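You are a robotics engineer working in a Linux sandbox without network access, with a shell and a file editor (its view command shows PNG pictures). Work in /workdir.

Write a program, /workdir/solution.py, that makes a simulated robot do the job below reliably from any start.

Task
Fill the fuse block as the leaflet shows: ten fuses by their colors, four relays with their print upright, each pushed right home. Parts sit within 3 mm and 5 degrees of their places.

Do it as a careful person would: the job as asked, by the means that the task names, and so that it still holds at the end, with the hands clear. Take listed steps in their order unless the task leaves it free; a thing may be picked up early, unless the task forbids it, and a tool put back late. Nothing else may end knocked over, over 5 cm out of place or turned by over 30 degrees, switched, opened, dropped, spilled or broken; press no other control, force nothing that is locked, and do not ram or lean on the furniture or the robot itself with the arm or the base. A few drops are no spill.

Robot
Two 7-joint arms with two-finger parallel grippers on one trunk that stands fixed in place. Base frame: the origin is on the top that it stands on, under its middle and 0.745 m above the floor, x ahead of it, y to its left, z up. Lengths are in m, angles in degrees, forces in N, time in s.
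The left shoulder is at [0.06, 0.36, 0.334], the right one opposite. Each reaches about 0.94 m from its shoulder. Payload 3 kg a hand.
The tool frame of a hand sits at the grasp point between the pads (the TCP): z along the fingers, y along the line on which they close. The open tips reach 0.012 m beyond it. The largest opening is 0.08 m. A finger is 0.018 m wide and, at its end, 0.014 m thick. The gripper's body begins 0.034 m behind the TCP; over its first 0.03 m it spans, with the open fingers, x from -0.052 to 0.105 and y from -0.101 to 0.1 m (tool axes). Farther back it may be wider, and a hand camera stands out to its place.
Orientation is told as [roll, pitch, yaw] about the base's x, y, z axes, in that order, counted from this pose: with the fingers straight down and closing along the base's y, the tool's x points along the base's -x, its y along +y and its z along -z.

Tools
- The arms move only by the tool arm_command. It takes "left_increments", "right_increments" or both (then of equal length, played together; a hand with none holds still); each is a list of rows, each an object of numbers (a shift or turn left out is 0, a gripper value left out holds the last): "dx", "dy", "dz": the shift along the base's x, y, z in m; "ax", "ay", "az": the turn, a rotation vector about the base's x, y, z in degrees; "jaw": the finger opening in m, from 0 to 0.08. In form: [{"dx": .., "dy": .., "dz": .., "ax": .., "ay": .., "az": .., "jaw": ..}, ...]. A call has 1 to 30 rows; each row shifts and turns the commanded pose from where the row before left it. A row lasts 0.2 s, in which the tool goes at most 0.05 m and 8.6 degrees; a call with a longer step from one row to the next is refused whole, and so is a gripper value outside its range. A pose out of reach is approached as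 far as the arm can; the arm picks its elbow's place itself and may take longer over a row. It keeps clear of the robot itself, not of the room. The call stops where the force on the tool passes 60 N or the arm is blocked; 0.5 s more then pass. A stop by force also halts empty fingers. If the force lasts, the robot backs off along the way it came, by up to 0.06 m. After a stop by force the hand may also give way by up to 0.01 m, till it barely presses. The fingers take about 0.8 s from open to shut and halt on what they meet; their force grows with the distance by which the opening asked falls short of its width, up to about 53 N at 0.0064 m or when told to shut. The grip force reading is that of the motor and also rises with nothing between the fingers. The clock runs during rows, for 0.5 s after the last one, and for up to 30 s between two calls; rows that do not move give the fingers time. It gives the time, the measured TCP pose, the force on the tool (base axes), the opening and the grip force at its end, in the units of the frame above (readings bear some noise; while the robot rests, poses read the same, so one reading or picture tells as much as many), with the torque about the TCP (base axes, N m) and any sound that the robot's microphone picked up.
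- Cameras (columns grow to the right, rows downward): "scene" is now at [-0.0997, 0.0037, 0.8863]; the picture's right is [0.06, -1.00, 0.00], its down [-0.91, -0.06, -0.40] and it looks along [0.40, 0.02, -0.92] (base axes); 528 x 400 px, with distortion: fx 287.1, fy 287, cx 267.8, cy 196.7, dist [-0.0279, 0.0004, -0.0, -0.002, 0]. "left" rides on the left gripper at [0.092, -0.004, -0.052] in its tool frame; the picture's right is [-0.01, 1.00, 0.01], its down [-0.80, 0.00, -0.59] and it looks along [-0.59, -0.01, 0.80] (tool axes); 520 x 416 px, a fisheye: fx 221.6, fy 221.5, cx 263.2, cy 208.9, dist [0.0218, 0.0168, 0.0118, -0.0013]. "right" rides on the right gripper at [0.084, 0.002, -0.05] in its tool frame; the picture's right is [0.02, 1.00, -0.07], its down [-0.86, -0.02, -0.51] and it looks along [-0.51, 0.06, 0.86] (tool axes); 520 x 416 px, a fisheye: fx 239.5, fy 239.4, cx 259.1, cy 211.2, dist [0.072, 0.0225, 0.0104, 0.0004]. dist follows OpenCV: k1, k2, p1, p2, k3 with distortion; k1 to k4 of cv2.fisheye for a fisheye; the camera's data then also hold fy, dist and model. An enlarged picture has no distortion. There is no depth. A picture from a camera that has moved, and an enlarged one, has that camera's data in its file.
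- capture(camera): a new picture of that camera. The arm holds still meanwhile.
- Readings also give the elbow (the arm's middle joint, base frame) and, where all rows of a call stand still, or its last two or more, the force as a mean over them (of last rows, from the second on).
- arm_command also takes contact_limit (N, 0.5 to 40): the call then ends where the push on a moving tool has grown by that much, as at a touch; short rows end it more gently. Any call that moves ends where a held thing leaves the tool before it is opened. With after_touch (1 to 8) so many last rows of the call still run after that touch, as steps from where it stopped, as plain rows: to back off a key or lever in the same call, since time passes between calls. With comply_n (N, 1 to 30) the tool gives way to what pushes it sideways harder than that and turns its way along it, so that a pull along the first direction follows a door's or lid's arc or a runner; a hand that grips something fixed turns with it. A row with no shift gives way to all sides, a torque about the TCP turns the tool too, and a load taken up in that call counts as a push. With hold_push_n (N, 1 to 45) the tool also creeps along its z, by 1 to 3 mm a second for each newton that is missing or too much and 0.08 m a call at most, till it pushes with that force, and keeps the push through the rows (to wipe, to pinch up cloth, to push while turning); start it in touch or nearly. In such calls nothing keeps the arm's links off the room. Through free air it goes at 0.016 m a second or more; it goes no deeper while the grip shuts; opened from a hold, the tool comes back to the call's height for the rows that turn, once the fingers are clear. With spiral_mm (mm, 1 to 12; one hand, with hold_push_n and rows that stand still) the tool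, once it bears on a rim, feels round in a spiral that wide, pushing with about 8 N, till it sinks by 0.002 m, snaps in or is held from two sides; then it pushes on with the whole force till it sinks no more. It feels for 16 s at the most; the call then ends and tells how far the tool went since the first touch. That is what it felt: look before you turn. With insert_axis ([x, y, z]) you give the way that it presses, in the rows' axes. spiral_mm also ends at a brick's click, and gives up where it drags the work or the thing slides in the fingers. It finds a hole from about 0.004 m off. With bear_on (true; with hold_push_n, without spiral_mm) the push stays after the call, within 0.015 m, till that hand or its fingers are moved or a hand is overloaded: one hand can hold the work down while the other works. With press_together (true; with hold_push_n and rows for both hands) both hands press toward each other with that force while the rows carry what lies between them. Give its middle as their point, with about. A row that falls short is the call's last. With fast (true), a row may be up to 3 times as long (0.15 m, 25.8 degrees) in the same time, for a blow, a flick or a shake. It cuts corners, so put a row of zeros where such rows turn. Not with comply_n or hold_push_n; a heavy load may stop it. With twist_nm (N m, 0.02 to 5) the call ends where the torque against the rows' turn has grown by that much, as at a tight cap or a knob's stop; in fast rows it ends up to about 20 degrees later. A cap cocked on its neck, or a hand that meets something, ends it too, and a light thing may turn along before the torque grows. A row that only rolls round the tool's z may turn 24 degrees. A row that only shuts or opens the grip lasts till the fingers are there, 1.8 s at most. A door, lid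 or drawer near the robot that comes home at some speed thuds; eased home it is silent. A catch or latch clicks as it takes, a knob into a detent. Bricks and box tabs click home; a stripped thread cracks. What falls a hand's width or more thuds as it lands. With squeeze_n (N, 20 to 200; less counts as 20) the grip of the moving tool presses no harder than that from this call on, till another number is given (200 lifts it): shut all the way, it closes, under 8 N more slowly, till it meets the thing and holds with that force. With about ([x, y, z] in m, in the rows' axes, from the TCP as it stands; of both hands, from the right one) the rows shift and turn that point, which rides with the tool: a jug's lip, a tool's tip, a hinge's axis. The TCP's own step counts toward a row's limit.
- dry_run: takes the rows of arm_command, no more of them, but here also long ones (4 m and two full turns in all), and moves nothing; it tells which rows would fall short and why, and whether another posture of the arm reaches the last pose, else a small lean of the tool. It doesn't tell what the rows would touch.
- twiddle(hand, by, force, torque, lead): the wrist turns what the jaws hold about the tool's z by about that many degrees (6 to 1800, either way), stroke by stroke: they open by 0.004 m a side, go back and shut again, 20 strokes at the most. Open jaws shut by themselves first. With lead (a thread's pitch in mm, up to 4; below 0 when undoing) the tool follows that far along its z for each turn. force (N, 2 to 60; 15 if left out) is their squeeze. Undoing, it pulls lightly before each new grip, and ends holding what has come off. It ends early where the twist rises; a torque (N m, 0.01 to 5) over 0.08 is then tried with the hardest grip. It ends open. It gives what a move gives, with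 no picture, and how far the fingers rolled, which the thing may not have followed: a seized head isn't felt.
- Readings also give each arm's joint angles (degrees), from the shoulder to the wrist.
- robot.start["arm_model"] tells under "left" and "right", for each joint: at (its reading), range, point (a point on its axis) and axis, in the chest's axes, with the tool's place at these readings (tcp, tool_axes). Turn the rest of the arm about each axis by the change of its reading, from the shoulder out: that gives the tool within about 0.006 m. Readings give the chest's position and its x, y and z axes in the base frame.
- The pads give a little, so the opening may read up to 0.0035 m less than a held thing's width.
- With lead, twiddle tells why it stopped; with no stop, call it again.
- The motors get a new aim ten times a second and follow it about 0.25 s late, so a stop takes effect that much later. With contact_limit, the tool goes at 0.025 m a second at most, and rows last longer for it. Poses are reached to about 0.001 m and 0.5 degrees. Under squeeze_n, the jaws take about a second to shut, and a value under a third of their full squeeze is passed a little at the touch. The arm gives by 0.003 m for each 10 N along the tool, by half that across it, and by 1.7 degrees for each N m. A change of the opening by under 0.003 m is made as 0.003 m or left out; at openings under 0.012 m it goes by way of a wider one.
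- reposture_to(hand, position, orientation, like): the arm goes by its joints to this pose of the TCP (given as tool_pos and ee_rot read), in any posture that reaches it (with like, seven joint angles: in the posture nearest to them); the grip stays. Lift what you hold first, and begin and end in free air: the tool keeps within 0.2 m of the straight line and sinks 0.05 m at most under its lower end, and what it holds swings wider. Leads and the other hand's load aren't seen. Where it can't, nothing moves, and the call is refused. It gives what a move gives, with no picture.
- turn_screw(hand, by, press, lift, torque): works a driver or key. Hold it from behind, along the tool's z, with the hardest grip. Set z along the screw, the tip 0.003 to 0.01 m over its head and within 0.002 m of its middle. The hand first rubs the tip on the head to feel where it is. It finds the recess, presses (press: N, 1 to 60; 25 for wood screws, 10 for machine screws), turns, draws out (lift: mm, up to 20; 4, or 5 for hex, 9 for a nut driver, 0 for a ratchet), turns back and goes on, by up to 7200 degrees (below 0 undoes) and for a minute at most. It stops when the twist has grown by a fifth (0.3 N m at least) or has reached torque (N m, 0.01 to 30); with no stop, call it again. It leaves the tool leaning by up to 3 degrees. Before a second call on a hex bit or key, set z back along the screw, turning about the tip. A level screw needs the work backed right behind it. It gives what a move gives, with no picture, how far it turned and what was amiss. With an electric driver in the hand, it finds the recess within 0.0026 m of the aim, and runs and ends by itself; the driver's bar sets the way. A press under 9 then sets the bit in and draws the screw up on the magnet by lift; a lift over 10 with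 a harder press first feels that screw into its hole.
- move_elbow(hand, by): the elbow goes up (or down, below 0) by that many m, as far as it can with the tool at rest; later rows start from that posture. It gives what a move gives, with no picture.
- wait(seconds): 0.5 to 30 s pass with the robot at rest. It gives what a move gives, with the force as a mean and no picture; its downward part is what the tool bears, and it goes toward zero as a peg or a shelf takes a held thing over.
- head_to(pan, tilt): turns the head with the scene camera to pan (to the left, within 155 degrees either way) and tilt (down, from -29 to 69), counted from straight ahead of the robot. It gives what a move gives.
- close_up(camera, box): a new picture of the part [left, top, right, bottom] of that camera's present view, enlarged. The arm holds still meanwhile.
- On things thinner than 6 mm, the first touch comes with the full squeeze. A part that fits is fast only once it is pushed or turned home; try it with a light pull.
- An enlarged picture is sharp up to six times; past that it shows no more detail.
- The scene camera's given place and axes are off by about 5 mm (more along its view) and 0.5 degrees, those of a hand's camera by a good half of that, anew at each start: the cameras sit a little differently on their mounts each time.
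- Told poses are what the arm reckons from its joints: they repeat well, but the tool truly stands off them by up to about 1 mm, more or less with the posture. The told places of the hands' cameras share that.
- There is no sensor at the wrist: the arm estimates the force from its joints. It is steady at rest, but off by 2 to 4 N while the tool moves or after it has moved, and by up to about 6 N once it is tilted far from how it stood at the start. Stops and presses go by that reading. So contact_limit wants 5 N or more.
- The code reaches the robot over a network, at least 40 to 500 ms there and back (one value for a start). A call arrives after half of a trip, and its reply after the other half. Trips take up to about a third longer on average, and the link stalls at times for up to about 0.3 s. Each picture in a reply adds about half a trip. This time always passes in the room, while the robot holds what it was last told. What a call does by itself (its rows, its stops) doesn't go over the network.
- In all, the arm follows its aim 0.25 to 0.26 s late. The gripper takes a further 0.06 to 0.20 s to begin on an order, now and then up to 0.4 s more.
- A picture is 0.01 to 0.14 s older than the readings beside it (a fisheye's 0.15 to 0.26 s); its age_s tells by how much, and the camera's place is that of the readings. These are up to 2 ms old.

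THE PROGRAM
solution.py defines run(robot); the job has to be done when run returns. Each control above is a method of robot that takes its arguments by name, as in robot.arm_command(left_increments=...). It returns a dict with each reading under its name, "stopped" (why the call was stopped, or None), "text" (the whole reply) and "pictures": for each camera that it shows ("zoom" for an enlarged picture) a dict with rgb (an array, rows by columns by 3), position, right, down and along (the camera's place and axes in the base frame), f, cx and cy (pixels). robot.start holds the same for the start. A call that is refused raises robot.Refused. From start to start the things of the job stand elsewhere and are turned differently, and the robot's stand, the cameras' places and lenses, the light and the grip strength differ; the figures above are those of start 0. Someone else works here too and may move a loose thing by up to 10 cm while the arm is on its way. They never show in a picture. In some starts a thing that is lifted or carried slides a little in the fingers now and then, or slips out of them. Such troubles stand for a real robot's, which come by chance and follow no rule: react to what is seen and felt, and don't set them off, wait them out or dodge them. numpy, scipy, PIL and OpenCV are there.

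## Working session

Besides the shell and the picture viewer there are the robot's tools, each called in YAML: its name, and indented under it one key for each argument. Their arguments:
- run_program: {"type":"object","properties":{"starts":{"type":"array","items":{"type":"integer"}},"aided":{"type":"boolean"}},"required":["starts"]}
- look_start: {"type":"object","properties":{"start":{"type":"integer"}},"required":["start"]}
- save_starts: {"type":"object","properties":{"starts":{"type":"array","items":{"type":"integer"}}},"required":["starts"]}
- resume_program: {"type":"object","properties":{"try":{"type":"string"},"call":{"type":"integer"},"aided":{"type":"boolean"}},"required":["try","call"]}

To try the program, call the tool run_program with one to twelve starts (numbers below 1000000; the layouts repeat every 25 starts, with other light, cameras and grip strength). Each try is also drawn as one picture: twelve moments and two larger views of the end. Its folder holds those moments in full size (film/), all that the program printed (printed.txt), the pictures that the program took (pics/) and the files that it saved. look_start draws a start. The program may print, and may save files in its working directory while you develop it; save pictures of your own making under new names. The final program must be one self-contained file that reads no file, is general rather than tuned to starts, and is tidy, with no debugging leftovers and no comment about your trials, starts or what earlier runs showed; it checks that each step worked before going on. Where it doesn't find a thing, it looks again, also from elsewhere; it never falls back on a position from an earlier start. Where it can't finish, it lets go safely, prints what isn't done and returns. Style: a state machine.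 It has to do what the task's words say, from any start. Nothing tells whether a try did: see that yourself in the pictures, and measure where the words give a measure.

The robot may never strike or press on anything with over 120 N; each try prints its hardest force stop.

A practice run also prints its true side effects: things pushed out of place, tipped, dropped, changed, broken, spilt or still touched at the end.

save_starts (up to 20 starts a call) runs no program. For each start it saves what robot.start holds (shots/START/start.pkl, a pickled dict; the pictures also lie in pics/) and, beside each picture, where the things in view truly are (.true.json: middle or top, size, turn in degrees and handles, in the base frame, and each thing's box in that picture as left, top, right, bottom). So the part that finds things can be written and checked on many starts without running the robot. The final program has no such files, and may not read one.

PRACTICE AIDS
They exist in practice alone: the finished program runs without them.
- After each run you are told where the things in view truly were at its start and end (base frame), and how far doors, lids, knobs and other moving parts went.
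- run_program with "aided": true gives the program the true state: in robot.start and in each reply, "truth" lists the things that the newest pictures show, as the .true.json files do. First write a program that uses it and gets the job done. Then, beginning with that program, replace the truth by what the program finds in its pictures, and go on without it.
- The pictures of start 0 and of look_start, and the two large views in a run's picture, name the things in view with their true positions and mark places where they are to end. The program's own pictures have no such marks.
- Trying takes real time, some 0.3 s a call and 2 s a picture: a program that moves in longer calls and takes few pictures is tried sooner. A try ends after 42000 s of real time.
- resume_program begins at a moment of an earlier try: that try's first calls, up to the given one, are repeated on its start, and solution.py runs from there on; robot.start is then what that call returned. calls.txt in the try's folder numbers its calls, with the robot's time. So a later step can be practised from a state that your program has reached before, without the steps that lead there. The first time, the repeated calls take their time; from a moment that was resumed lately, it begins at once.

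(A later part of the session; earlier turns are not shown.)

```bash
cd /workdir/dev && cat src/a_geom.py src/b_arm.py src/c_cam.py
```

```text
import itertools
from contextlib import contextmanager, suppress
from dataclasses import dataclass, replace
from enum import Enum, auto

import cv2
import numpy as np
from scipy import ndimage
from scipy.optimize import least_squares, linear_sum_assignment
from scipy.spatial.transform import Rotation

MM = 0.001
HANDS = ("left", "right")
OTHER = {"left": "right", "right": "left"}
SIDE = {"left": 1.0, "right": -1.0}
EX, EY, UP = np.eye(3)
FINGERS_DOWN = np.diag([-1.0, 1.0, -1.0])


# ---------------------------------------------------------------- geometry

def unit(v):
    v = np.asarray(v, float)
    return v / np.maximum(np.linalg.norm(v, axis=-1, keepdims=True), 1e-12)


def turn(axis, degrees):
    return Rotation.from_rotvec(np.asarray(axis, float) * degrees, degrees=True).as_matrix()


def rotvec(R):
    return Rotation.from_matrix(R).as_rotvec(degrees=True)


def heading(v):
    return float(np.degrees(np.arctan2(v[1], v[0])))


def grid(*axes):
    return np.stack(np.meshgrid(*axes, indexing="ij"), -1).reshape(-1, len(axes)).astype(float)


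class Pose:
    """A place p and axes R (as columns). a @ b chains poses, a(points) carries points."""

    def __init__(self, p=(0, 0, 0), R=None):
        self.p = np.array(p, float)
        self.R = np.eye(3) if R is None else np.array(R, float)

    def __matmul__(self, other):
        return Pose(self(other.p), self.R @ other.R)

    def __call__(self, points):
        return np.asarray(points, float) @ self.R.T + self.p

    def inverse(self):
        return Pose(-self.p @ self.R, self.R.T)

    def shifted(self, by):
        return Pose(self.p + by, self.R)

    def backed(self, by):
        return self.shifted(-by * self.R[:, 2])

    def toward(self, other, share):
        return Pose(self.p + share * (other.p - self.p), turn(rotvec(other.R @ self.R.T), share) @ self.R)

    def gap(self, other):
        """Distance in metres and angle in degrees to another pose."""
        return np.linalg.norm(other.p - self.p), np.linalg.norm(rotvec(other.R @ self.R.T))


def hand_axes(yaw, pitch=0.0, roll=0.0):
    return Rotation.from_euler("xyz", [roll, pitch, yaw], degrees=True).as_matrix() @ FINGERS_DOWN


# ---------------------------------------------------------------- model of an arm

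class Chain:
    """Kinematics of one arm, and balls that cover its links."""

    def __init__(self, model, chest):
        self.at = np.array(model["at"], float)
        self.low, self.high = np.array(model["range"], float).T
        self.point = chest(model["point"])
        self.axis = unit(model["axis"]) @ chest.R.T
        axes = Rotation.from_matrix(np.array(model["tool_axes"]).T).as_matrix()
        self.tool = chest @ Pose(model["tcp"], axes)
        self.skew = np.cross(np.eye(3)[None], self.axis[:, None])
        self.link, self.centre, self.radius = (np.array(column) for column in zip(*self._balls()))

    def _balls(self):
        P, A = self.point, self.axis
        upper = unit(P[2] - P[1])
        fore = A[4] * np.sign(A[4] @ (P[4] - P[3]))
        for z in np.arange(0.03, P[0][2] - 0.03, 0.04):
            yield 0, [P[0][0], P[0][1], z], 0.075 if z < 0.05 else 0.064
        for s in (-0.065, 0.0, 0.065):
            yield 2, P[1] + s * A[1], 0.066
        for s in (0.07, 0.13, 0.19, 0.25):
            yield 3, P[1] + s * upper, 0.066
        for s in (-0.055, 0.0, 0.055):
            yield 4, P[3] + s * A[3], 0.062
        for s in (0.32, 0.27, 0.22):
            yield 5, P[4] - s * fore, 0.062
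        for s, out in ((0.16, 0.05), (0.11, 0.07), (0.055, 0.075), (0.0, 0.075)):
            yield 5, P[4] - s * fore + out * A[5], 0.05
        yield 6, P[4], 0.056
        for z in (-0.24, -0.2, -0.16, -0.125):
            yield 7, self.tool([0, 0, z]), 0.048
        for y, z in itertools.product(np.linspace(-0.08, 0.08, 7), (-0.054, -0.085, -0.115)):
            yield 7, self.tool([0, y, z]), 0.026
        for x, z, r in ((0.094, -0.067, 0.022), (0.06, -0.08, 0.015), (-0.036, -0.062, 0.024)):
            yield 7, self.tool([x, 0, z]), r
        for y, z in itertools.product((-0.032, 0.0, 0.032), (-0.022, 0.0)):
            yield 7, self.tool([0, y, z]), 0.014

    def _links(self, q):
        """Each link's turn and shift away from the model's posture, for postures q (n, 7)."""
        angle = np.radians(q - self.at)[..., None, None]
        local = np.eye(3) + np.sin(angle) * self.skew + (1 - np.cos(angle)) * (self.skew @ self.skew)
        R = np.empty((len(q), 8, 3, 3))
        t = np.zeros((len(q), 8, 3))
        R[:, 0] = np.eye(3)
        for j in range(7):
            R[:, j + 1] = R[:, j] @ local[:, j]
            t[:, j + 1] = t[:, j] + (R[:, j] - R[:, j + 1]) @ self.point[j]
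        return R, t

    def tools(self, q):
        R, t = self._links(np.atleast_2d(q))
        return R[:, 7] @ self.tool.p + t[:, 7], R[:, 7] @ self.tool.R

    def balls(self, q):
        R, t = self._links(np.atleast_2d(q))
        return np.einsum("nbij,bj->nbi", R[:, self.link], self.centre) + t[:, self.link]

    def solve(self, p, R, q, steps=45):
        """Move postures q till the tool is at places p with axes R. Returns them and which got there."""
        q = np.array(q, float)
        low, high = self.low + JOINT_MARGIN[0], self.high - JOINT_MARGIN[1]
        for step in range(steps + 1):
            turns, shifts = self._links(q)
            tip = turns[:, 7] @ self.tool.p + shifts[:, 7]
            twist = Rotation.from_matrix(R @ (turns[:, 7] @ self.tool.R).transpose(0, 2, 1)).as_rotvec()
            miss = np.hstack([p - tip, 0.25 * twist])
            if step == steps:
                return q, np.linalg.norm(miss, axis=1) < 0.5 * MM
            axis = np.einsum("njab,jb->nja", turns[:, :7], self.axis)
            point = np.einsum("njab,jb->nja", turns[:, :7], self.point) + shifts[:, :7]
            J = np.concatenate([np.cross(axis, tip[:, None] - point), 0.25 * axis], -1)
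            ease = np.clip(low + 20 - q, 0, None) - np.clip(q - high + 20, 0, None)
            ease = np.radians(ease) * (0.2 if step < steps - 6 else 0.0)
            free = J * np.clip(np.minimum(q - low, high - q) / 8, 0.02, 1)[..., None]
            rest = miss - np.einsum("nja,nj->na", J, ease)
            pull = np.linalg.solve(J.transpose(0, 2, 1) @ free + 2e-5 * np.eye(6), rest[..., None])
            dq = np.degrees((free @ pull)[..., 0] + ease)
            q = np.clip(q + dq * np.minimum(1, 20 / (abs(dq).max(1, keepdims=True) + 1e-9)), low, high)

    def seeds(self, p):
        """Postures with the elbow and the wrist turned various ways, roughly facing p."""
        sense = np.sign(self.axis[0][2])
        facing = self.at[0] + sense * (heading(p - self.point[0]) - heading(self.axis[1]) + 90)
        usual = [[facing + swing, lean, -swing, 130, 0, 50, roll]
                 for swing, lean in ((0, 0), (55, -25), (-55, -25), (55, 25), (-55, 25), (110, -25), (-110, -25))
                 for roll in (-150, -45, 60)]
        # Only with the forearm rolled over can the hand point straight down close to the arm's own foot.
        rolled = [[facing, 10, 0, 150, over, -20, roll] for over in (-145, 145) for roll in (-130, 40)]
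        return np.array(usual + rolled)

    def own_gap(self, balls):
        """Least distance between links of this arm that can meet."""
        gaps = [ball_gap(balls[:, a], self.radius[a], balls[:, b], self.radius[b])
                for a, b in ((self.link <= 2, self.link >= 6), (self.link == 3, self.link == 7),
                             (self.link == 0, self.link == 5))]
        return np.min(gaps, 0)


JOINT_MARGIN = np.array([[6, 6, 6, 34, 6, 2.5, 8], [6, 6, 6, 2.5, 6, 8, 8]], float)


def ball_gap(a, ra, b, rb):
    square = (a ** 2).sum(-1)[..., None] + (b ** 2).sum(-1)[..., None, :] - 2 * a @ np.swapaxes(b, -1, -2)
    return (np.sqrt(np.maximum(square, 0)) - ra[:, None] - rb).min((-1, -2))


@dataclass
class Box:
    pose: Pose
    half: np.ndarray

    def distance(self, points):
        out = abs(self.pose.inverse()(points)) - self.half
        return np.linalg.norm(np.maximum(out, 0), axis=-1) + np.minimum(out.max(-1), 0)

    def hides(self, points, eye):
        """Whether the box lies between each point and the eye."""
        start = self.pose.inverse()(points)
        ray = self.pose.inverse()(eye) - start + 1e-12
        ends = np.array([(-self.half - start) / ray, (self.half - start) / ray])
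        return np.maximum(ends.min(0).max(-1), 0) < np.minimum(ends.max(0).min(-1), 1)

    def corners(self):
        return self.pose(grid(*[(-1, 1)] * 3) * self.half)


def box_gaps(poses, pieces, boxes):
    """For a body made of boxes (pieces), at each of some poses: at least this far it is from the other boxes."""
    R = np.array([pose.R for pose in poses])
    middles = np.array([pose([piece.pose.p for piece in pieces]) for pose in poses])
    halves = np.array([piece.half for piece in pieces])
    gaps = np.full(len(poses), 0.05)
    for box in boxes:
        near = np.flatnonzero((box.distance(middles) - np.linalg.norm(halves, axis=1)).min(1) < gaps)
        own = R[near].transpose(0, 2, 1)
        crossed = unit(np.cross(own[:, :, None], box.pose.R.T) + 1e-9).reshape(-1, 9, 3)
        axes = np.hstack([own, np.broadcast_to(box.pose.R.T, own.shape), crossed])
        apart = abs(axes @ (middles[near] - box.pose.p).transpose(0, 2, 1))
        apart -= abs(axes @ R[near]) @ halves.T + abs(axes @ box.pose.R) @ box.half[:, None]
        gaps[near] = np.minimum(gaps[near], apart.max(1).min(1))
    return gaps


def drum(x, y, radius, top):
    half = np.array([radius, radius * np.tan(np.radians(15)), top / 2 + 0.01])
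    return [Box(Pose([x, y, top - half[2]], turn(UP, yaw)), half) for yaw in range(0, 180, 30)]


# The camera mast with its bar and foot, and the room kept round the arms' feet, with their plates.
TRUNK = [Box(Pose([-0.06, 0, 0.55], turn(EY, -8)), np.array([0.03, 0.02, 0.45])),
         Box(Pose([-0.02, 0, 0.05]), np.array([0.086, 0.023, 0.06])),
         *drum(0, 0, 0.052, 0.075),
         *(box for y in (0.36, -0.36) for box in drum(0.06, y, 0.1, 0.09) + drum(0.06, y, 0.086, 0.2)),
         *(Box(Pose([0.03, y, -0.02]), np.array([0.125, 0.092, 0.02])) for y in (0.36, -0.36))]


class Trouble(Exception):
    """A step did not work out."""


class NoWay(Trouble):
    """A move can't be made, and wasn't."""


# ---------------------------------------------------------------- pictures

class Picture:
    """A hand camera's picture. Its place follows the present calibration of that camera."""

    def __init__(self, data, mount):
        self.rgb = data.get("rgb")
        self.f = np.array([data["f"], data.get("fy", data["f"])], float)
        self.c = np.array([data["cx"], data["cy"]], float)
        self.k = np.array(data["dist"], float) if data.get("model") == "fisheye" else None
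        axes = np.stack([data["right"], data["down"], data["along"]], 1)
        self.told = Pose(data["position"], Rotation.from_matrix(axes).as_matrix())
        self.mount = mount

    @property
    def pose(self):
        return self.told @ self.mount.error

    def pixels(self, points, pose=None):
        pose = pose or self.pose
        q = (np.asarray(points, float) - pose.p) @ pose.R
        if self.k is None:
            return self.f * q[..., :2] / np.maximum(q[..., 2:], 1e-4) + self.c
        r = np.maximum(np.hypot(q[..., 0], q[..., 1]), 1e-9)
        angle = np.arctan2(r, q[..., 2])
        bent = angle * np.polyval(np.r_[self.k[::-1], 1], np.minimum(angle, 1.4) ** 2)
        return self.f * q[..., :2] * (bent / r)[..., None] + self.c

    def shows(self, points, border=2):
        uv = self.pixels(points)
        return ((uv >= border) & (uv <= np.array(self.rgb.shape[1::-1]) - 1 - border)).all(-1)

    def sample(self, points):
        return sample(self.rgb, self.pixels(points))


def sample(image, uv):
    """Image values at pixel places uv (..., 2), as floats."""
    shape = uv.shape[:-1]
    places = np.clip(uv, -1e4, 1e4).reshape(-1, shape[-1], 2).astype(np.float32)
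    values = cv2.remap(np.asarray(image, np.float32), places, None, cv2.INTER_LINEAR, borderMode=cv2.BORDER_REPLICATE)
    return values.reshape(shape + image.shape[2:])


class Mount:
    """How a camera sits on its hand: as told, and the error that calibration has found."""

    def __init__(self, data, tool):
        self.error, self.white = Pose(), np.ones(3)
        self.lens = Picture(data, self)
        self.told = tool.inverse() @ self.lens.told

    def tool_for(self, eye, target, yaw):
        """The tool's pose that puts the camera at eye, looking at target."""
        along = unit(np.subtract(target, eye))
        right = turn(UP, yaw) @ EY
        right = unit(right - along * (along @ right))
        return Pose(eye, np.stack([right, np.cross(along, right), along], 1)) @ self.told.inverse()
```

```bash
cd /workdir/dev && cat src/d_rig.py
```

```text
# ---------------------------------------------------------------- the robot

PARKED = {hand: Pose([0.3, 0.62 * SIDE[hand], 0.36], hand_axes(0)) for hand in HANDS}


class Rig:
    """Moves the arms clear of each other and of the known obstacles, and takes pictures."""

    def __init__(self, robot):
        self.robot = robot
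        self.now = start = robot.start
        chest = Pose(start["chest position"], np.array(start["chest axes"]).T)
        self.chain = {h: Chain(start["arm_model"][h], chest) for h in HANDS}
        self.mount = {h: Mount(start["pictures"][h], self.pose(h)) for h in HANDS}
        self.aim = {h: self.pose(h) for h in HANDS}
        self.obstacles = list(TRUNK)
        self.floor = 0.1
        self.random = np.random.default_rng(0)
        self.parked = {h: self.postures(h, [[PARKED[h]]])[0][1] for h in HANDS}

    def call(self, name, **arguments):
        try:
            reply = getattr(self.robot, name)(**arguments)
        except self.robot.Refused as refusal:
            raise NoWay(f"{name} was refused: {refusal}") from refusal
        if "left_tool_pos" in reply:
            self.now = reply
        return reply

    def pose(self, hand):
        roll, pitch, yaw = self.now[hand + "_ee_rot"]
        return Pose(self.now[hand + "_tool_pos"], hand_axes(yaw, pitch, roll))

    def joints(self, hand):
        return np.array(self.now[hand + "_joint angles"], float)

    def opening(self, hand):
        return self.now[hand + "_opening"]

    def capture(self, hand):
        return Picture(self.call("capture", camera=hand)["pictures"][hand], self.mount[hand])

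    def zoom(self, hand, points):
        """An enlarged picture that holds these points."""
        mount = self.mount[hand]
        size = np.array(mount.lens.rgb.shape[1::-1])
        uv = mount.lens.pixels(points, self.pose(hand) @ mount.told @ mount.error)
        low = np.clip(uv.min(0), 0, size - 24)
        high = np.clip(uv.max(0), low + 24, size)
        reply = self.call("close_up", camera=hand, box=[int(v) for v in (*low, *high)])
        return Picture(reply["pictures"]["zoom"], mount)

    def rows(self, hand, target, step, jaw=None):
        start = self.aim[hand]
        distance, angle = start.gap(target)
        count = int(np.clip(np.ceil(max(distance / step, angle / 7)), 1, 30))
        change = np.r_[target.p - start.p, rotvec(target.R @ start.R.T)] / count
        row = dict(zip(("dx", "dy", "dz", "ax", "ay", "az"), change.tolist()))
        if jaw is not None:
            row["jaw"] = float(jaw)
        return [row] * count

    def slide(self, hand, target, step=0.03, jaw=None, **options):
        """Move the tool in a straight line, by step a row."""
        reply = self.call("arm_command", **{hand + "_increments": self.rows(hand, target, step, jaw)}, **options)
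        distance, angle = self.pose(hand).gap(target)
        arrived = not reply["stopped"] and "hold_push_n" not in options and distance < 4 * MM and angle < 2
        self.aim[hand] = target if arrived else self.pose(hand)
        return arrived

    def move(self, hand, target, step=0.03, jaw=None):
        """Slide the tool, and see that it arrives."""
        for _ in range(2):
            if self.slide(hand, target, step, jaw):
                return
            if self.now["stopped"]:
                raise Trouble(self.now["stopped"])
        raise NoWay(f"the {hand} hand falls short")

    def jaw(self, hand, width):
        self.call("arm_command", **{hand + "_increments": [{"jaw": float(width)}, {}]})

    def push(self, hand):
        """Press down till a part snaps home or the push is firm, and ease off. Returns whether it snapped.

        The arm flexes sideways under the push, which would jam the part, so each step gives way to that load."""
        rest, load = np.array(self.now[hand + "_ft_force"]), np.zeros(3)
        for _ in range(22):
            step = np.r_[0.2 * load[:2], -2] * MM
            reply = self.call("arm_command", **{hand + "_increments": [dict(zip(("dx", "dy", "dz"), step.tolist())), {}, {}]})
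            self.aim[hand] = self.pose(hand) if reply["stopped"] else self.aim[hand].shifted(step)
            load = reply[hand + "_ft_force"] - rest
            if reply["stopped"] or self.snapped() or load[2] > 50:
                break
        snapped = self.snapped()
        self.slide(hand, self.pose(hand), 5 * MM)
        return snapped

    def snapped(self):
        """Whether a part was heard going home in the last move."""
        return any(line.startswith("heard") and ("snap" in line or "click" in line) for line in self.now["text"].splitlines())

    def clearance(self, hand, q, floor, other=None, travelling=True):
        """For postures q: the least distance to the obstacles, the other arm and, for the hand, the height floor.

        When it isn't travelling, the gripper may be near things: the planner checks that with a finer model."""
        chain, mate = self.chain[hand], self.chain[OTHER[hand]]
        balls = chain.balls(q)
        moving = chain.link >= 3
        coarse = moving & (travelling | (chain.radius > 0.04))
        mate_balls = mate.balls(self.joints(OTHER[hand]) if other is None else other)
        mate_radius = mate.radius + (0.06 if travelling else 0.025) * (mate.link <= 2)
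        lowest = np.where(chain.link == 7, floor, max(floor, self.floor - 0.04)) + chain.radius
        gaps = [chain.own_gap(balls) - (0.03 if travelling else 0.015),
                ball_gap(balls[:, moving], chain.radius[moving], mate_balls, mate_radius),
                (balls[:, moving, 2] - lowest[moving]).min(1)]
        gaps += [(box.distance(balls[:, coarse]) - chain.radius[coarse]).min(1) for box in self.obstacles]
        return np.min(gaps, 0)

    def postures(self, hand, routes, other=None, floor=-1.0):
        """For each route (a few poses in a row) the cost and the best posture at its first pose; cost inf if none."""
        chain = self.chain[hand]
        seeds = np.array([np.vstack([self.joints(hand), chain.seeds(route[-1].p)]) for route in routes])
        owner = np.repeat(np.arange(len(routes)), seeds.shape[1])
        q = seeds.reshape(-1, 7)
        cost = np.zeros(len(q))
        for leg in range(-1, -len(routes[0]) - 1, -1):
            before = q
            q, good = chain.solve(np.array([r[leg].p for r in routes])[owner],
                                  np.array([r[leg].R for r in routes])[owner], q, 45 if leg == -1 else 20)
            travelling = leg == -len(routes[0])
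            if travelling:
                good &= (q[:, 3] < 160) | (q[:, 2] > -60)
            if leg < -1:
                good &= abs(q - before).max(1) < 75
            q, owner, cost = q[good], owner[good], cost[good]
            if not len(q):
                break
            gap = self.clearance(hand, q, floor, other, travelling)
            room = np.minimum(q - chain.low - JOINT_MARGIN[0], chain.high - JOINT_MARGIN[1] - q)
            strain = (np.clip(1 - room / 20, 0, 1) ** 2).sum(1) + 2 * np.clip(1 - gap / 0.04, 0, 1) ** 2
            cost = np.maximum(cost, np.where(gap > 0.008, strain, np.inf))
        cost = cost + (q[:, 2] / 110) ** 2 + (q[:, 4] / 170) ** 2 + abs(q - self.joints(hand)).max(1, initial=0) / 400
        best = [(np.inf, None)] * len(routes)
        for index in np.argsort(-cost):
            if np.isfinite(cost[index]):
                best[owner[index]] = (float(cost[index]), q[index])
        return best

    def path(self, hand, goal):
        """Postures from the present one to goal, with clear straight lines between them."""
        chain, start = self.chain[hand], self.joints(hand)
        ends = np.minimum(self.clearance(hand, np.array([start, goal]), self.floor - 0.015), 0.015) - 0.003

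        def clear(way):
            q = np.vstack([np.linspace(a, b, int(abs(b - a).max() / 2.5) + 2) for a, b in zip(way, way[1:])])
            need = np.minimum(ends[0] + abs(q - start).max(1) / 4000, ends[1] + abs(q - goal).max(1) / 4000)
            return (self.clearance(hand, q, self.floor - 0.015) > np.minimum(need, 0.012)).all()

        if clear([start, goal]):
            return [start, goal]
        for spread, shares in itertools.product((8, 16, 30, 50), ([0.5], [0.2, 0.8])):
            middle = start + np.array(shares)[:, None] * (goal - start)
            vias = np.clip(middle + self.random.normal(0, spread, (150, len(shares), 7)),
                           chain.low + JOINT_MARGIN[0], chain.high - JOINT_MARGIN[1])
            gap = self.clearance(hand, vias.reshape(-1, 7), self.floor).reshape(150, -1).min(1)
            stray = np.linalg.norm(chain.tools(vias.reshape(-1, 7))[0].reshape(150, -1, 3) - chain.tools(middle)[0], axis=-1).max(1)
            for index in np.argsort(0.15 * stray - np.minimum(gap, 0.06))[:25]:
                if gap[index] > 0.012 and stray[index] < 0.35 and clear([start, *vias[index], goal]):
                    return [start, *vias[index], goal]
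        raise NoWay(f"the {hand} arm has no clear way")

    def leg(self, hand, a, b, end=None):
        """Go from posture a to b, in halves unless the way is short and nearly straight. end is the tool's exact pose at b."""
        tips, axes = self.chain[hand].tools(np.linspace(a, b, 11))
        end = end or Pose(tips[-1], axes[-1])
        bulge = np.linalg.norm(tips - np.linspace(tips[0], tips[-1], 11), axis=1).max()
        swing = abs(b - a).max()
        if swing < 120 and bulge < 0.12 and tips[:, 2].min() > min(tips[0, 2], tips[-1, 2]) - 0.03:
            with suppress(NoWay):
                return self.reposture(hand, end, b)
            if swing < 15:
                return self.move(hand, end)
        self.leg(hand, a, (a + b) / 2)
        self.leg(hand, (a + b) / 2, b, end)

    def reposture(self, hand, pose, posture):
        angles = Rotation.from_matrix(pose.R @ FINGERS_DOWN).as_euler("xyz", degrees=True)
        reply = self.call("reposture_to", hand=hand, position=pose.p.tolist(), orientation=angles.tolist(),
                          like=posture.tolist())
        distance, angle = self.pose(hand).gap(pose)
        if reply["stopped"] or distance > 6 * MM or angle > 3:
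            self.aim[hand] = self.pose(hand)
            raise Trouble(f"the {hand} arm stopped on its way: {reply['stopped']}")
        self.aim[hand] = pose

    def travel(self, hand, target, posture=None):
        """Go to a pose through free air, by the joints."""
        if posture is None:
            posture = self.postures(hand, [[target]])[0][1]
        if posture is None:
            raise NoWay(f"the {hand} arm can't reach its place")
        way = self.path(hand, posture)
        for a, b in zip(way, way[1:]):
            self.leg(hand, a, b, target if b is posture else None)

    def park(self, hand):
        if self.pose(hand).gap(PARKED[hand])[0] > 0.01:
            self.travel(hand, PARKED[hand], self.parked[hand])

    def view(self, hand, eye, target, yaw):
        """Bring a hand's camera to eye, or as near as the arm allows, and point it at target."""
        home = unit((self.chain[hand].point[0] - eye) * [1, 1, 0])
        options = grid((0, 1, 2, 3, 4, -1, -2), (0, 1, 2), (0, 1, -1))
        poses = [self.mount[hand].tool_for(eye + 0.06 * (back * home + rise * UP), target, yaw + 25 * twist)
                 for back, rise, twist in options]
        detour = abs(options).sum(1)
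        order, choices = np.argsort(detour, kind="stable"), []
        for batch, enough in zip(np.split(order, [1, 6, 18]), (1.5, 2.5, 3.5, np.inf)):
            found = self.postures(hand, [[poses[i]] for i in batch], floor=self.floor - 0.03)
            choices += [(cost + detour[i], i, posture) for i, (cost, posture) in zip(batch, found)]
            choices.sort(key=lambda choice: choice[0])
            while choices and choices[0][0] < enough:
                _, index, posture = choices.pop(0)
                try:
                    return self.travel(hand, poses[index], posture)
                except NoWay:
                    pass
        raise NoWay(f"the {hand} camera can't get a view")
```

```bash
cd /workdir/dev && cat src/h_plan.py
```

```text
@dataclass(eq=False)
class Part:
    shape: Shape
    pose: Pose
    score: float
    colour: np.ndarray
    print_read: bool = False


def precedence(score, shape):
    """Which of two fits at one place counts. The top of a relay alone looks much like a fuse."""
    return score + 0.1 * (shape.name == "relay")


class Scene:
    """What is known of the things on the table."""

    def __init__(self, block, sheets):
        self.block, self.sheets = block, sheets
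        self.shapes = {"fuse": fuse_shape(block.scale), "relay": relay_shape(block.scale)}
        self.seats, self.parts, self.racks, self.bulky, self.clutter, self.misses = [], [], [], [], [], []
        self.spots, self.foreseeing = None, False
        # The hands meet beside the block, so that a part that slips doesn't fall among the seated ones.
        y = block.pose.p[1]
        self.meeting = np.array([0.35, np.clip(y - np.copysign(0.25, y), -0.13, 0.13), 0.17])

    @contextmanager
    def filled_up(self):
        """Within this, the block takes up the room that it will once it is full."""
        self.foreseeing = True
        yield
        self.foreseeing = False

    def home(self, seat):
        """The pose of a part that is right home in a seat."""
        place = self.block.at(SEATS[seat.kind][seat.number])
        return Pose(place + self.shapes[seat.kind].half[2] * UP, self.block.pose.R)

    def add(self, part):
        """Note a part that was seen, unless a better fit is known at its place."""
        rivals = [other for other in self.parts if part and other.pose.gap(part.pose)[0] < 0.014]
        if part and all(precedence(part.score, part.shape) > precedence(other.score, other.shape) for other in rivals):
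            self.parts = [other for other in self.parts if other not in rivals] + [part]

    def doubt(self, part):
        """It grows as a part's fit gets poorer, and with each time that nothing was got at its place."""
        return max(0, 0.6 - part.score + 0.1 * sum(np.linalg.norm(part.pose.p - miss) < 0.01 for miss in self.misses))

    def sure(self, part):
        return self.doubt(part) < 0.125

    def matches(self):
        """For each empty seat the loose part of its colour, as far as there is one."""
        seats = [seat for seat in self.seats if not seat.filled]
        gaps = np.array([[colour_gap(seat.colour, part.colour) + 9 * (seat.kind != part.shape.name) for part in self.parts]
                         for seat in seats]).reshape(len(seats), len(self.parts))
        doubt = np.array([self.doubt(part) for part in self.parts])
        costs = np.where((gaps < 0.6) & (doubt < 0.45), gaps + doubt, 9)
        return {seats[i]: self.parts[j] for i, j in zip(*linear_sum_assignment(costs)) if costs[i, j] < 9}

    def complete(self, surely=False):
        """Whether a part is known for each empty seat."""
        known = [part for part in self.matches().values() if not surely or self.sure(part)]
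        return len(known) == sum(not seat.filled for seat in self.seats)

    def seat_for(self, part):
        return next((seat for seat, match in self.matches().items() if match is part), None)

    def solids(self):
        """Boxes for all that has a known shape, but for the loose parts."""
        seated = [Box(self.home(seat), self.shapes[seat.kind].half) for seat in self.seats if seat.filled or self.foreseeing]
        return TRUNK + [sheet.box for sheet in self.sheets] + self.block.boxes + self.racks + self.bulky + seated

    def screens(self, centre):
        """The boxes that may hide something at centre."""
        return [Box(box.pose, box.half - MM) for box in self.solids()[len(TRUNK):] if 0 < box.distance(centre) < 0.07]

    def loose(self, without=None):
        return [box for part in self.parts if part is not without for box in part.shape.boxes(part.pose)]

    def obstacles(self, without=None):
        return self.solids() + self.clutter + self.loose(without)

    def room(self, tools, opening, without=None):
        """How far a hand at each of these poses is from the table and all things on it."""
        table, hand = [Box(Pose([0, 0, self.block.table - 0.1]), np.array([2, 2, 0.1]))], hand_boxes(opening)
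        return np.min([box_gaps(tools, hand, self.obstacles(without)), box_gaps(tools, hand[6:], table),
                       box_gaps(tools, hand[:6], table) + 4 * MM], 0)


# ---------------------------------------------------------------- grips
# A grip is the tool's pose in the frame of the part that it holds.

TIP, PAD_BACK, PAD_HALF = 12.3 * MM, 6 * MM, 9 * MM
TRAVEL_HEIGHT = 0.1


def hand_boxes(opening):
    """Six boxes for the fingers, then those for the rest of the hand, in the tool's frame."""
    inner = opening / 2 / MM
    spans = [((-wide, wide), (side * inner, side * (inner + thick)), along) for side in (1, -1)
             for wide, thick, along in ((9, 14.5, (-6, 12.3)), (10, 20, (-13, -6)), (11, 27, (-34, -13)))]
    spans += [((-24, 24), (-103, 103), (-130, -32)), ((-54, -24), (-20, 20), (-85, -43)),
              ((73, 103), (-25, 25), (-90, -47)), ((103, 115), (-25, 25), (-90, -58)),
              ((24, 73), (-20, 20), (-95, -65)),
              ((-46, 46), (-46, 46), (-250, -105))]
    return [Box(Pose(ends.mean(1)), np.ptp(ends, axis=1) / 2) for ends in np.array(spans) * MM]


def pad_reach(R, direction):
    """How far the pads of a tool with axes R reach beyond the TCP in a direction."""
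    across, _, along = direction @ R
    return PAD_HALF * abs(across) + max(TIP * along, -PAD_BACK * along)


def above(tool):
    """The pose straight above at which the whole hand is at travelling height."""
    lowest = min(tool(box.corners())[:, 2].min() for box in hand_boxes(0.04))
    return tool.shifted(UP * max(TRAVEL_HEIGHT + 0.012 - lowest, 0))


def entry(hand, tool):
    """Where travel ends on the way to a pose: above it, but aside from the mast and the arms' feet."""
    pose = above(tool)
    for y, keep in ((0, 0.19), (0.36 * SIDE[hand], 0.26), (-0.36 * SIDE[hand], 0.28)):
        away = (pose.p - [0.06 * bool(y), y, 0]) * [1, 1, 0]
        pose = pose.shifted(unit(away) * max(keep - np.linalg.norm(away), 0))
    return pose


def grip_width(shape, grip):
    return abs(grip.R[:, 1]).round() @ (2 * shape.half + shape.pin_length * UP)


def free_top(shape, grip):
    """How much of the body's top end the pads leave free."""
    return shape.half[2] - grip.p[2] - pad_reach(grip.R, UP)


def grip_use(shape, grip):
    """What a grip is good for: to insert the part, to give it to the other hand, or only to move it."""
    camera, closing, along = grip.R[2]
    if along < -0.8 and grip.p[2] - pad_reach(grip.R, -UP) > 5 * MM - shape.half[2]:
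        return "insert"
    if abs(closing) < 0.3 and along > -0.17 and camera < 0.17 and free_top(shape, grip) > 9 * MM:
        return "give"
    return "move"


def grips(shape, pose):
    """The ways to take a resting part from above, as (cost, grip)."""
    axes, plumb = np.eye(3), abs(pose.R[2]).argmax()
    down = -axes[plumb] * np.sign(pose.R[2, plumb])
    deepest = min(2 * shape.half[plumb] - 1.8 * MM, 21 * MM)
    depths = [deepest] + [depth for depth in (14 * MM, 8 * MM) if depth < deepest]
    pad = grid(np.arange(-8.5, 9), [0], np.arange(-5.2, 12)) * MM
    for closing, side in itertools.permutations({0, 1, 2} - {plumb}):
        if shape.name == "fuse" and closing == 0:
            continue
        for flip, pitch, depth in itertools.product((1, -1), (0, 12, -12, 27, -27, 42), depths):
            y = flip * axes[closing]
            R = turn(y, pitch) @ np.stack([np.cross(y, down), y, down], 1)
            if closing == 2:
                shifts = [(1.2, -UP * shape.pin_length / 2)] if depth == deepest else []
            elif side == 2:
                shifts = [(0.0, 0 * UP), (0.4, 6 * MM * UP), (0.0, UP * (shape.half[2] - 13.4 * MM - pad_reach(R, UP)))]
            else:
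                shifts = [(0.4 * abs(way), 6 * MM * way * axes[side]) for way in (0, 1, -1)]
            for cost, shift in shifts:
                grip = Pose(shift + down * (depth - shape.half[plumb] - pad_reach(R, down)), R)
                covered = (abs(grip(pad)) < shape.half).all(1).sum()
                if covered > 35:
                    yield cost + abs(pitch) / 30 + 30 / covered, grip


def taking_grip(shape, giving):
    """The grip from the top with which the other hand takes a part over."""
    y = -giving.R[:, 1].round()
    depth = min(free_top(shape, giving) - 2.5 * MM, 13 * MM)
    return Pose(UP * (shape.half[2] - depth + TIP), np.stack([np.cross(UP, y), y, -UP], 1))


def ways_down(shape, grip):
    """For laying a held part down: its axes as it is let go, and as it then comes to rest."""
    ways = []
    for pitch in range(-25, 45, 5):
        held = hand_axes(0, pitch) @ grip.R.T
        plumb = held[:, 0 if shape.name == "fuse" else (abs(held[2]) - [0, 0, held[2, 2] < 0]).argmax()]
        fall = Rotation.align_vectors(UP, plumb * np.sign(plumb[2] + 1e-9))[0]
        ways.append((fall.magnitude() + abs(pitch) / 1000, held, fall.as_matrix() @ held))
    tilt, held, resting = min(ways, key=lambda way: way[0])
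    return (resting if tilt < 0.12 else held), resting


# ---------------------------------------------------------------- planning

@dataclass
class Plan:
    """A hand's job at the table: the tool's pose, the posture above it, and what else that job needs."""
    cost: float
    hand: str = None
    tool: Pose = None
    posture: np.ndarray = None
    opening: float = 0.0
    grip: Pose = None
    goal: Pose = None
    shift: tuple = (0.0, 0.0, 0.0)
    job: str = "fit"

    def __bool__(self):
        return bool(np.isfinite(self.cost))


def cheapest(plans):
    return min(plans, key=lambda plan: plan.cost, default=Plan(np.inf))


class Planner:
    def __init__(self, rig, scene):
        self.rig, self.scene = rig, scene
        self.failed = []
        self.insert_costs = {}

    def forget(self):
        self.failed.clear()
        self.insert_costs.clear()

    def reachable(self, plans, most=10):
        """Of the cheapest plans for each hand, those that its arm can do, with their postures."""
        for plan in plans:
            gaps = [plan.tool.gap(old.tool) for old in self.failed if old.hand == plan.hand]
            plan.cost += 3 * sum(distance < 0.015 and angle < 20 for distance, angle in gaps)
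        good = []
        for hand in HANDS:
            own = sorted((plan for plan in plans if plan and plan.hand == hand), key=lambda plan: plan.cost)
            own = [plan for plan in own if np.linalg.norm(plan.tool.p - self.rig.chain[hand].point[0]) < 0.92][:most]
            routes = [[entry(hand, plan.tool), above(plan.tool), plan.tool, plan.tool.shifted(plan.shift)] for plan in own]
            for plan, (cost, posture) in zip(own, own and self.rig.postures(hand, routes, self.rig.parked[OTHER[hand]])):
                plan.cost, plan.posture = plan.cost + cost, posture
            good += [plan for plan in own if plan]
        return good

    def insertion(self, hand, grip, seat, part):
        shape = part.shape
        goals = [self.scene.home(seat) @ Pose(R=turn(UP, half)) for half in ((0, 180) if seat.kind == "fuse" else (0,))]
        opening = grip_width(shape, grip) + 6 * MM
        room = self.scene.room([goal @ grip for goal in goals], opening, part)
        return cheapest(self.reachable([Plan(0.0, hand, goal @ grip, opening=opening, goal=goal)
                                        for goal, gap in zip(goals, room) if gap > MM]))

    def pressing(self, seat):
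        top = self.scene.home(seat).shifted(UP * (self.scene.shapes[seat.kind].half[2] + TIP))
        return cheapest(self.reachable([Plan(0.0, hand, top @ Pose(R=hand_axes(yaw))) for hand in HANDS for yaw in (0, 180)]))

    def onward_cost(self, hand, grip, seat, part):
        """The cost of getting the part into its seat from this grip. A relay can be stood down and taken anew."""
        handed = grip_use(part.shape, grip) == "give"
        if handed:
            hand, grip = OTHER[hand], taking_grip(part.shape, grip)
        key = (hand, seat, *grip.R.round(2).ravel(), *grip.p.round(3))
        if key not in self.insert_costs:
            self.insert_costs[key] = self.insertion(hand, grip, seat, part).cost
        return min(0.6 * self.insert_costs[key], 6.0 if handed and seat.kind == "relay" else np.inf)

    def pick(self, part, pose, seat=None):
        """How to take a part that rests at pose: so that it can go on to seat or, without one, anyhow."""
        options = [(cost, grip) for cost, grip in grips(part.shape, pose) if not seat or grip_use(part.shape, grip) != "move"]
        plans = []
        for width, group in itertools.groupby(options, lambda option: grip_width(part.shape, option[1])):
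            group = list(group)
            tools = [pose @ grip for _, grip in group]
            slacks = np.array([6, 4, 2.5]) * MM
            margins = np.array([np.minimum(self.scene.room(tools, width + 2 * slack, part), slack - MM) for slack in slacks])
            for (cost, grip), tool, margin, slack in zip(group, tools, margins.max(0), slacks[margins.argmax(0)]):
                if margin > 0.7 * MM:
                    cost += max(0, 1.6 - margin / (2.5 * MM))
                    plans += [Plan(cost, hand, tool, opening=width + 2 * slack, grip=grip) for hand in HANDS]
        plans.sort(key=lambda plan: plan.cost)
        # Only so much of the onward cost counts as could be saved if the part lay better.
        plain = sorted(options, key=lambda option: option[0])[:8] if seat else []
        least = min(filter(np.isfinite, (self.onward_cost(hand, grip, seat, part) for hand in HANDS for _, grip in plain)), default=0)
        for first in range(0, len(plans), 16):
            batch = plans[first:first + 16]
            for plan in batch if seat else ():
                plan.cost += max(0, self.onward_cost(plan.hand, plan.grip, seat, part) - least)
            if best := cheapest(self.reachable(batch)):
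                return best
        return Plan(np.inf)

    def laying(self, hand, grip, part, seat):
        """Where and how to lay the held part down so that it can best be taken again."""
        spots = self.scene.spots
        room = np.min([box.distance(spots) for box in self.scene.obstacles(part)], 0)
        to_sheets = np.min([sheet.box.distance(spots) for sheet in self.scene.sheets], 0)
        costs = (np.linalg.norm(spots - self.rig.pose(hand).p, axis=1) + 1.5 * np.linalg.norm(spots - self.scene.meeting, axis=1)
                 + 15 * np.clip(0.065 - room, 0, 1) + 8 * np.clip(0.13 - to_sheets, 0, 1) + np.where(room > 0.035, 0, np.inf))
        held, resting = ways_down(part.shape, grip)
        opening = grip_width(part.shape, grip) + 10 * MM
        fingers = np.vstack([box.corners() for box in hand_boxes(opening)])
        lowest = min(part.shape.lowest(Pose(R=held)), (Pose(R=held) @ grip)(fingers)[:, 2].min() - MM)
        best = Plan(np.inf)
        for looked in range(20):
            if best.cost < 3 + 0.5 * looked or not np.isfinite(costs).any():
                break
            cost, spot = costs.min(), np.r_[spots[costs.argmin()][:2], self.scene.block.table]
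            costs[np.linalg.norm(spots - spot, axis=1) < 0.06] = np.inf
            plans = [Plan(cost, hand, Pose(spot - lowest * UP, yaw @ held) @ grip, opening=opening,
                          goal=Pose(spot - part.shape.lowest(Pose(R=resting)) * UP, yaw @ resting))
                     for yaw in turn(UP, np.arange(0, 360, 30)[:, None])]
            clear = self.scene.room([plan.tool for plan in plans], opening, part) > 4 * MM
            for plan in self.reachable(list(itertools.compress(plans, clear)), 12):
                if plan.cost < best.cost:
                    with self.scene.filled_up():
                        plan.cost += min(self.pick(part, plan.goal, seat).cost, 20)
                    best = cheapest([best, plan])
        return best

    def holds_for_drag(self, part):
        """The ways to get hold of a part just to draw it along: pinched at any angle, under both fingertips or under one."""
        shape, pose = part.shape, part.pose
        rise = abs(pose.R[2]).round() @ shape.half
        top = pose.p + UP * rise
        middle = top - pose.R[:, 2] * [1, 1, 0] * shape.pin_length / 2
        width = 2 * np.hypot(shape.half[1], shape.half[2] + shape.pin_length / 2) + 5 * MM
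        pinches, both, one = [], [], []
        for yaw, pitch, roll, depth in self.rig.random.uniform((0, -35, -25, 7 * MM), (360, 55, 25, rise + 3 * MM), (4000, 4)):
            R = hand_axes(yaw, pitch)
            pinches.append(Pose(middle + UP * (pad_reach(R, -UP) - depth) - 7 * MM * R[:, 2] * [1, 1, 0], R))
            R = hand_axes(yaw, pitch, roll - np.clip(roll, -5, 5))
            low = np.clip(10 * R[2, :2], -1, 1)
            both.append(Pose(top + R @ [low[0] * PAD_HALF, low[1] * 0.012, -TIP], R))
            one.append(Pose(top + R @ [low[0] * PAD_HALF, np.sign(roll) * 0.047 + low[1] * 5 * MM, -TIP], R))
        tippy = rise / (3 * MM)
        for opening, tools, cost in ((width, pinches, 0.0), (0.0, both, tippy), (0.08, one, tippy + 1)):
            tools = list(itertools.compress(tools, self.scene.room(tools, opening, part) > 0.5 * MM))[:100]
            plans = [Plan(cost + 2 * abs(tool.R[2, :2]).sum(), hand, tool, opening=opening, job="wipe" if cost else "pinch")
                     for hand in HANDS for tool in tools]
            yield opening, self.reachable(plans, len(tools))

    def drag(self, part, seat):
        """How to draw a part out of a tight place."""
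        pieces, others = part.shape.boxes(Pose()), self.scene.obstacles(part)
        best = Plan(np.inf)
        for (opening, starts), length in itertools.product(self.holds_for_drag(part), (0.025, 0.05, 0.1)):
            tracks = [np.arange(0, length + MM, 5 * MM)[:, None] * way for way in turn(UP, np.arange(0, 360, 7.5)[:, None]) @ EX]
            gaps = [box_gaps([part.pose.shifted(shift) for shift in track], pieces, others) for track in tracks]
            tracks = [track for track, gap in zip(tracks, gaps) if gap.min() > min(gap[0], 2 * MM) - MM and starts]
            for track in tracks[::1 + len(tracks) // 10]:
                room = np.min([self.scene.room([start.tool.shifted(shift) for start in starts], opening, part)
                               for shift in track[::2]], 0)
                plans = [replace(start, cost=start.cost + 20 * length + max(0, 1 - gap / (5 * MM)), shift=track[-1])
                         for start, gap in zip(starts, room) if gap > 0.5 * MM]
                if cheapest(plans).cost + 1 < best.cost and (plan := cheapest(self.reachable(plans, 4))):
                    plan.goal = part.pose.shifted(plan.shift)
                    with self.scene.filled_up():
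                        plan.cost += min(self.lift(part, plan.goal, seat).cost, 20 - 50 * length)
                    best = cheapest([best, plan])
        return best

    def lift(self, part, pose, seat):
        """How to take a part: for its seat if that goes well, else only to lay it down better."""
        plan = self.pick(part, pose, seat) if seat else Plan(np.inf)
        if plan.cost < 3:
            return plan
        moving, detour = self.pick(part, pose), 2.5 + (4 * seat.layings if seat else 0)
        return plan if plan.cost < moving.cost + detour else replace(moving, cost=moving.cost + 2.5, job="move")

    def cramped(self, part):
        """Whether a part lies so near the block that it will be hard to get once that is full."""
        if self.scene.block.boxes[0].distance(part.pose.p) > 0.1:
            return False
        with self.scene.filled_up():
            return self.pick(part, part.pose).cost > 5.5

    def fetch(self, wanted, seat):
        """The next thing to do to get at a part, and the part to do it with: itself, or one that is in its way."""
        for part in sorted(self.scene.parts, key=lambda part: part.pose.gap(wanted.pose)[0]):
            if part.pose.gap(wanted.pose)[0] < 0.1:
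                plan = self.lift(part, part.pose, seat if part is wanted else None)
                if plan.cost > 8:
                    plan = cheapest([plan, self.drag(part, self.scene.seat_for(part))])
                if plan:
                    return part, plan
        return wanted, Plan(np.inf)
```

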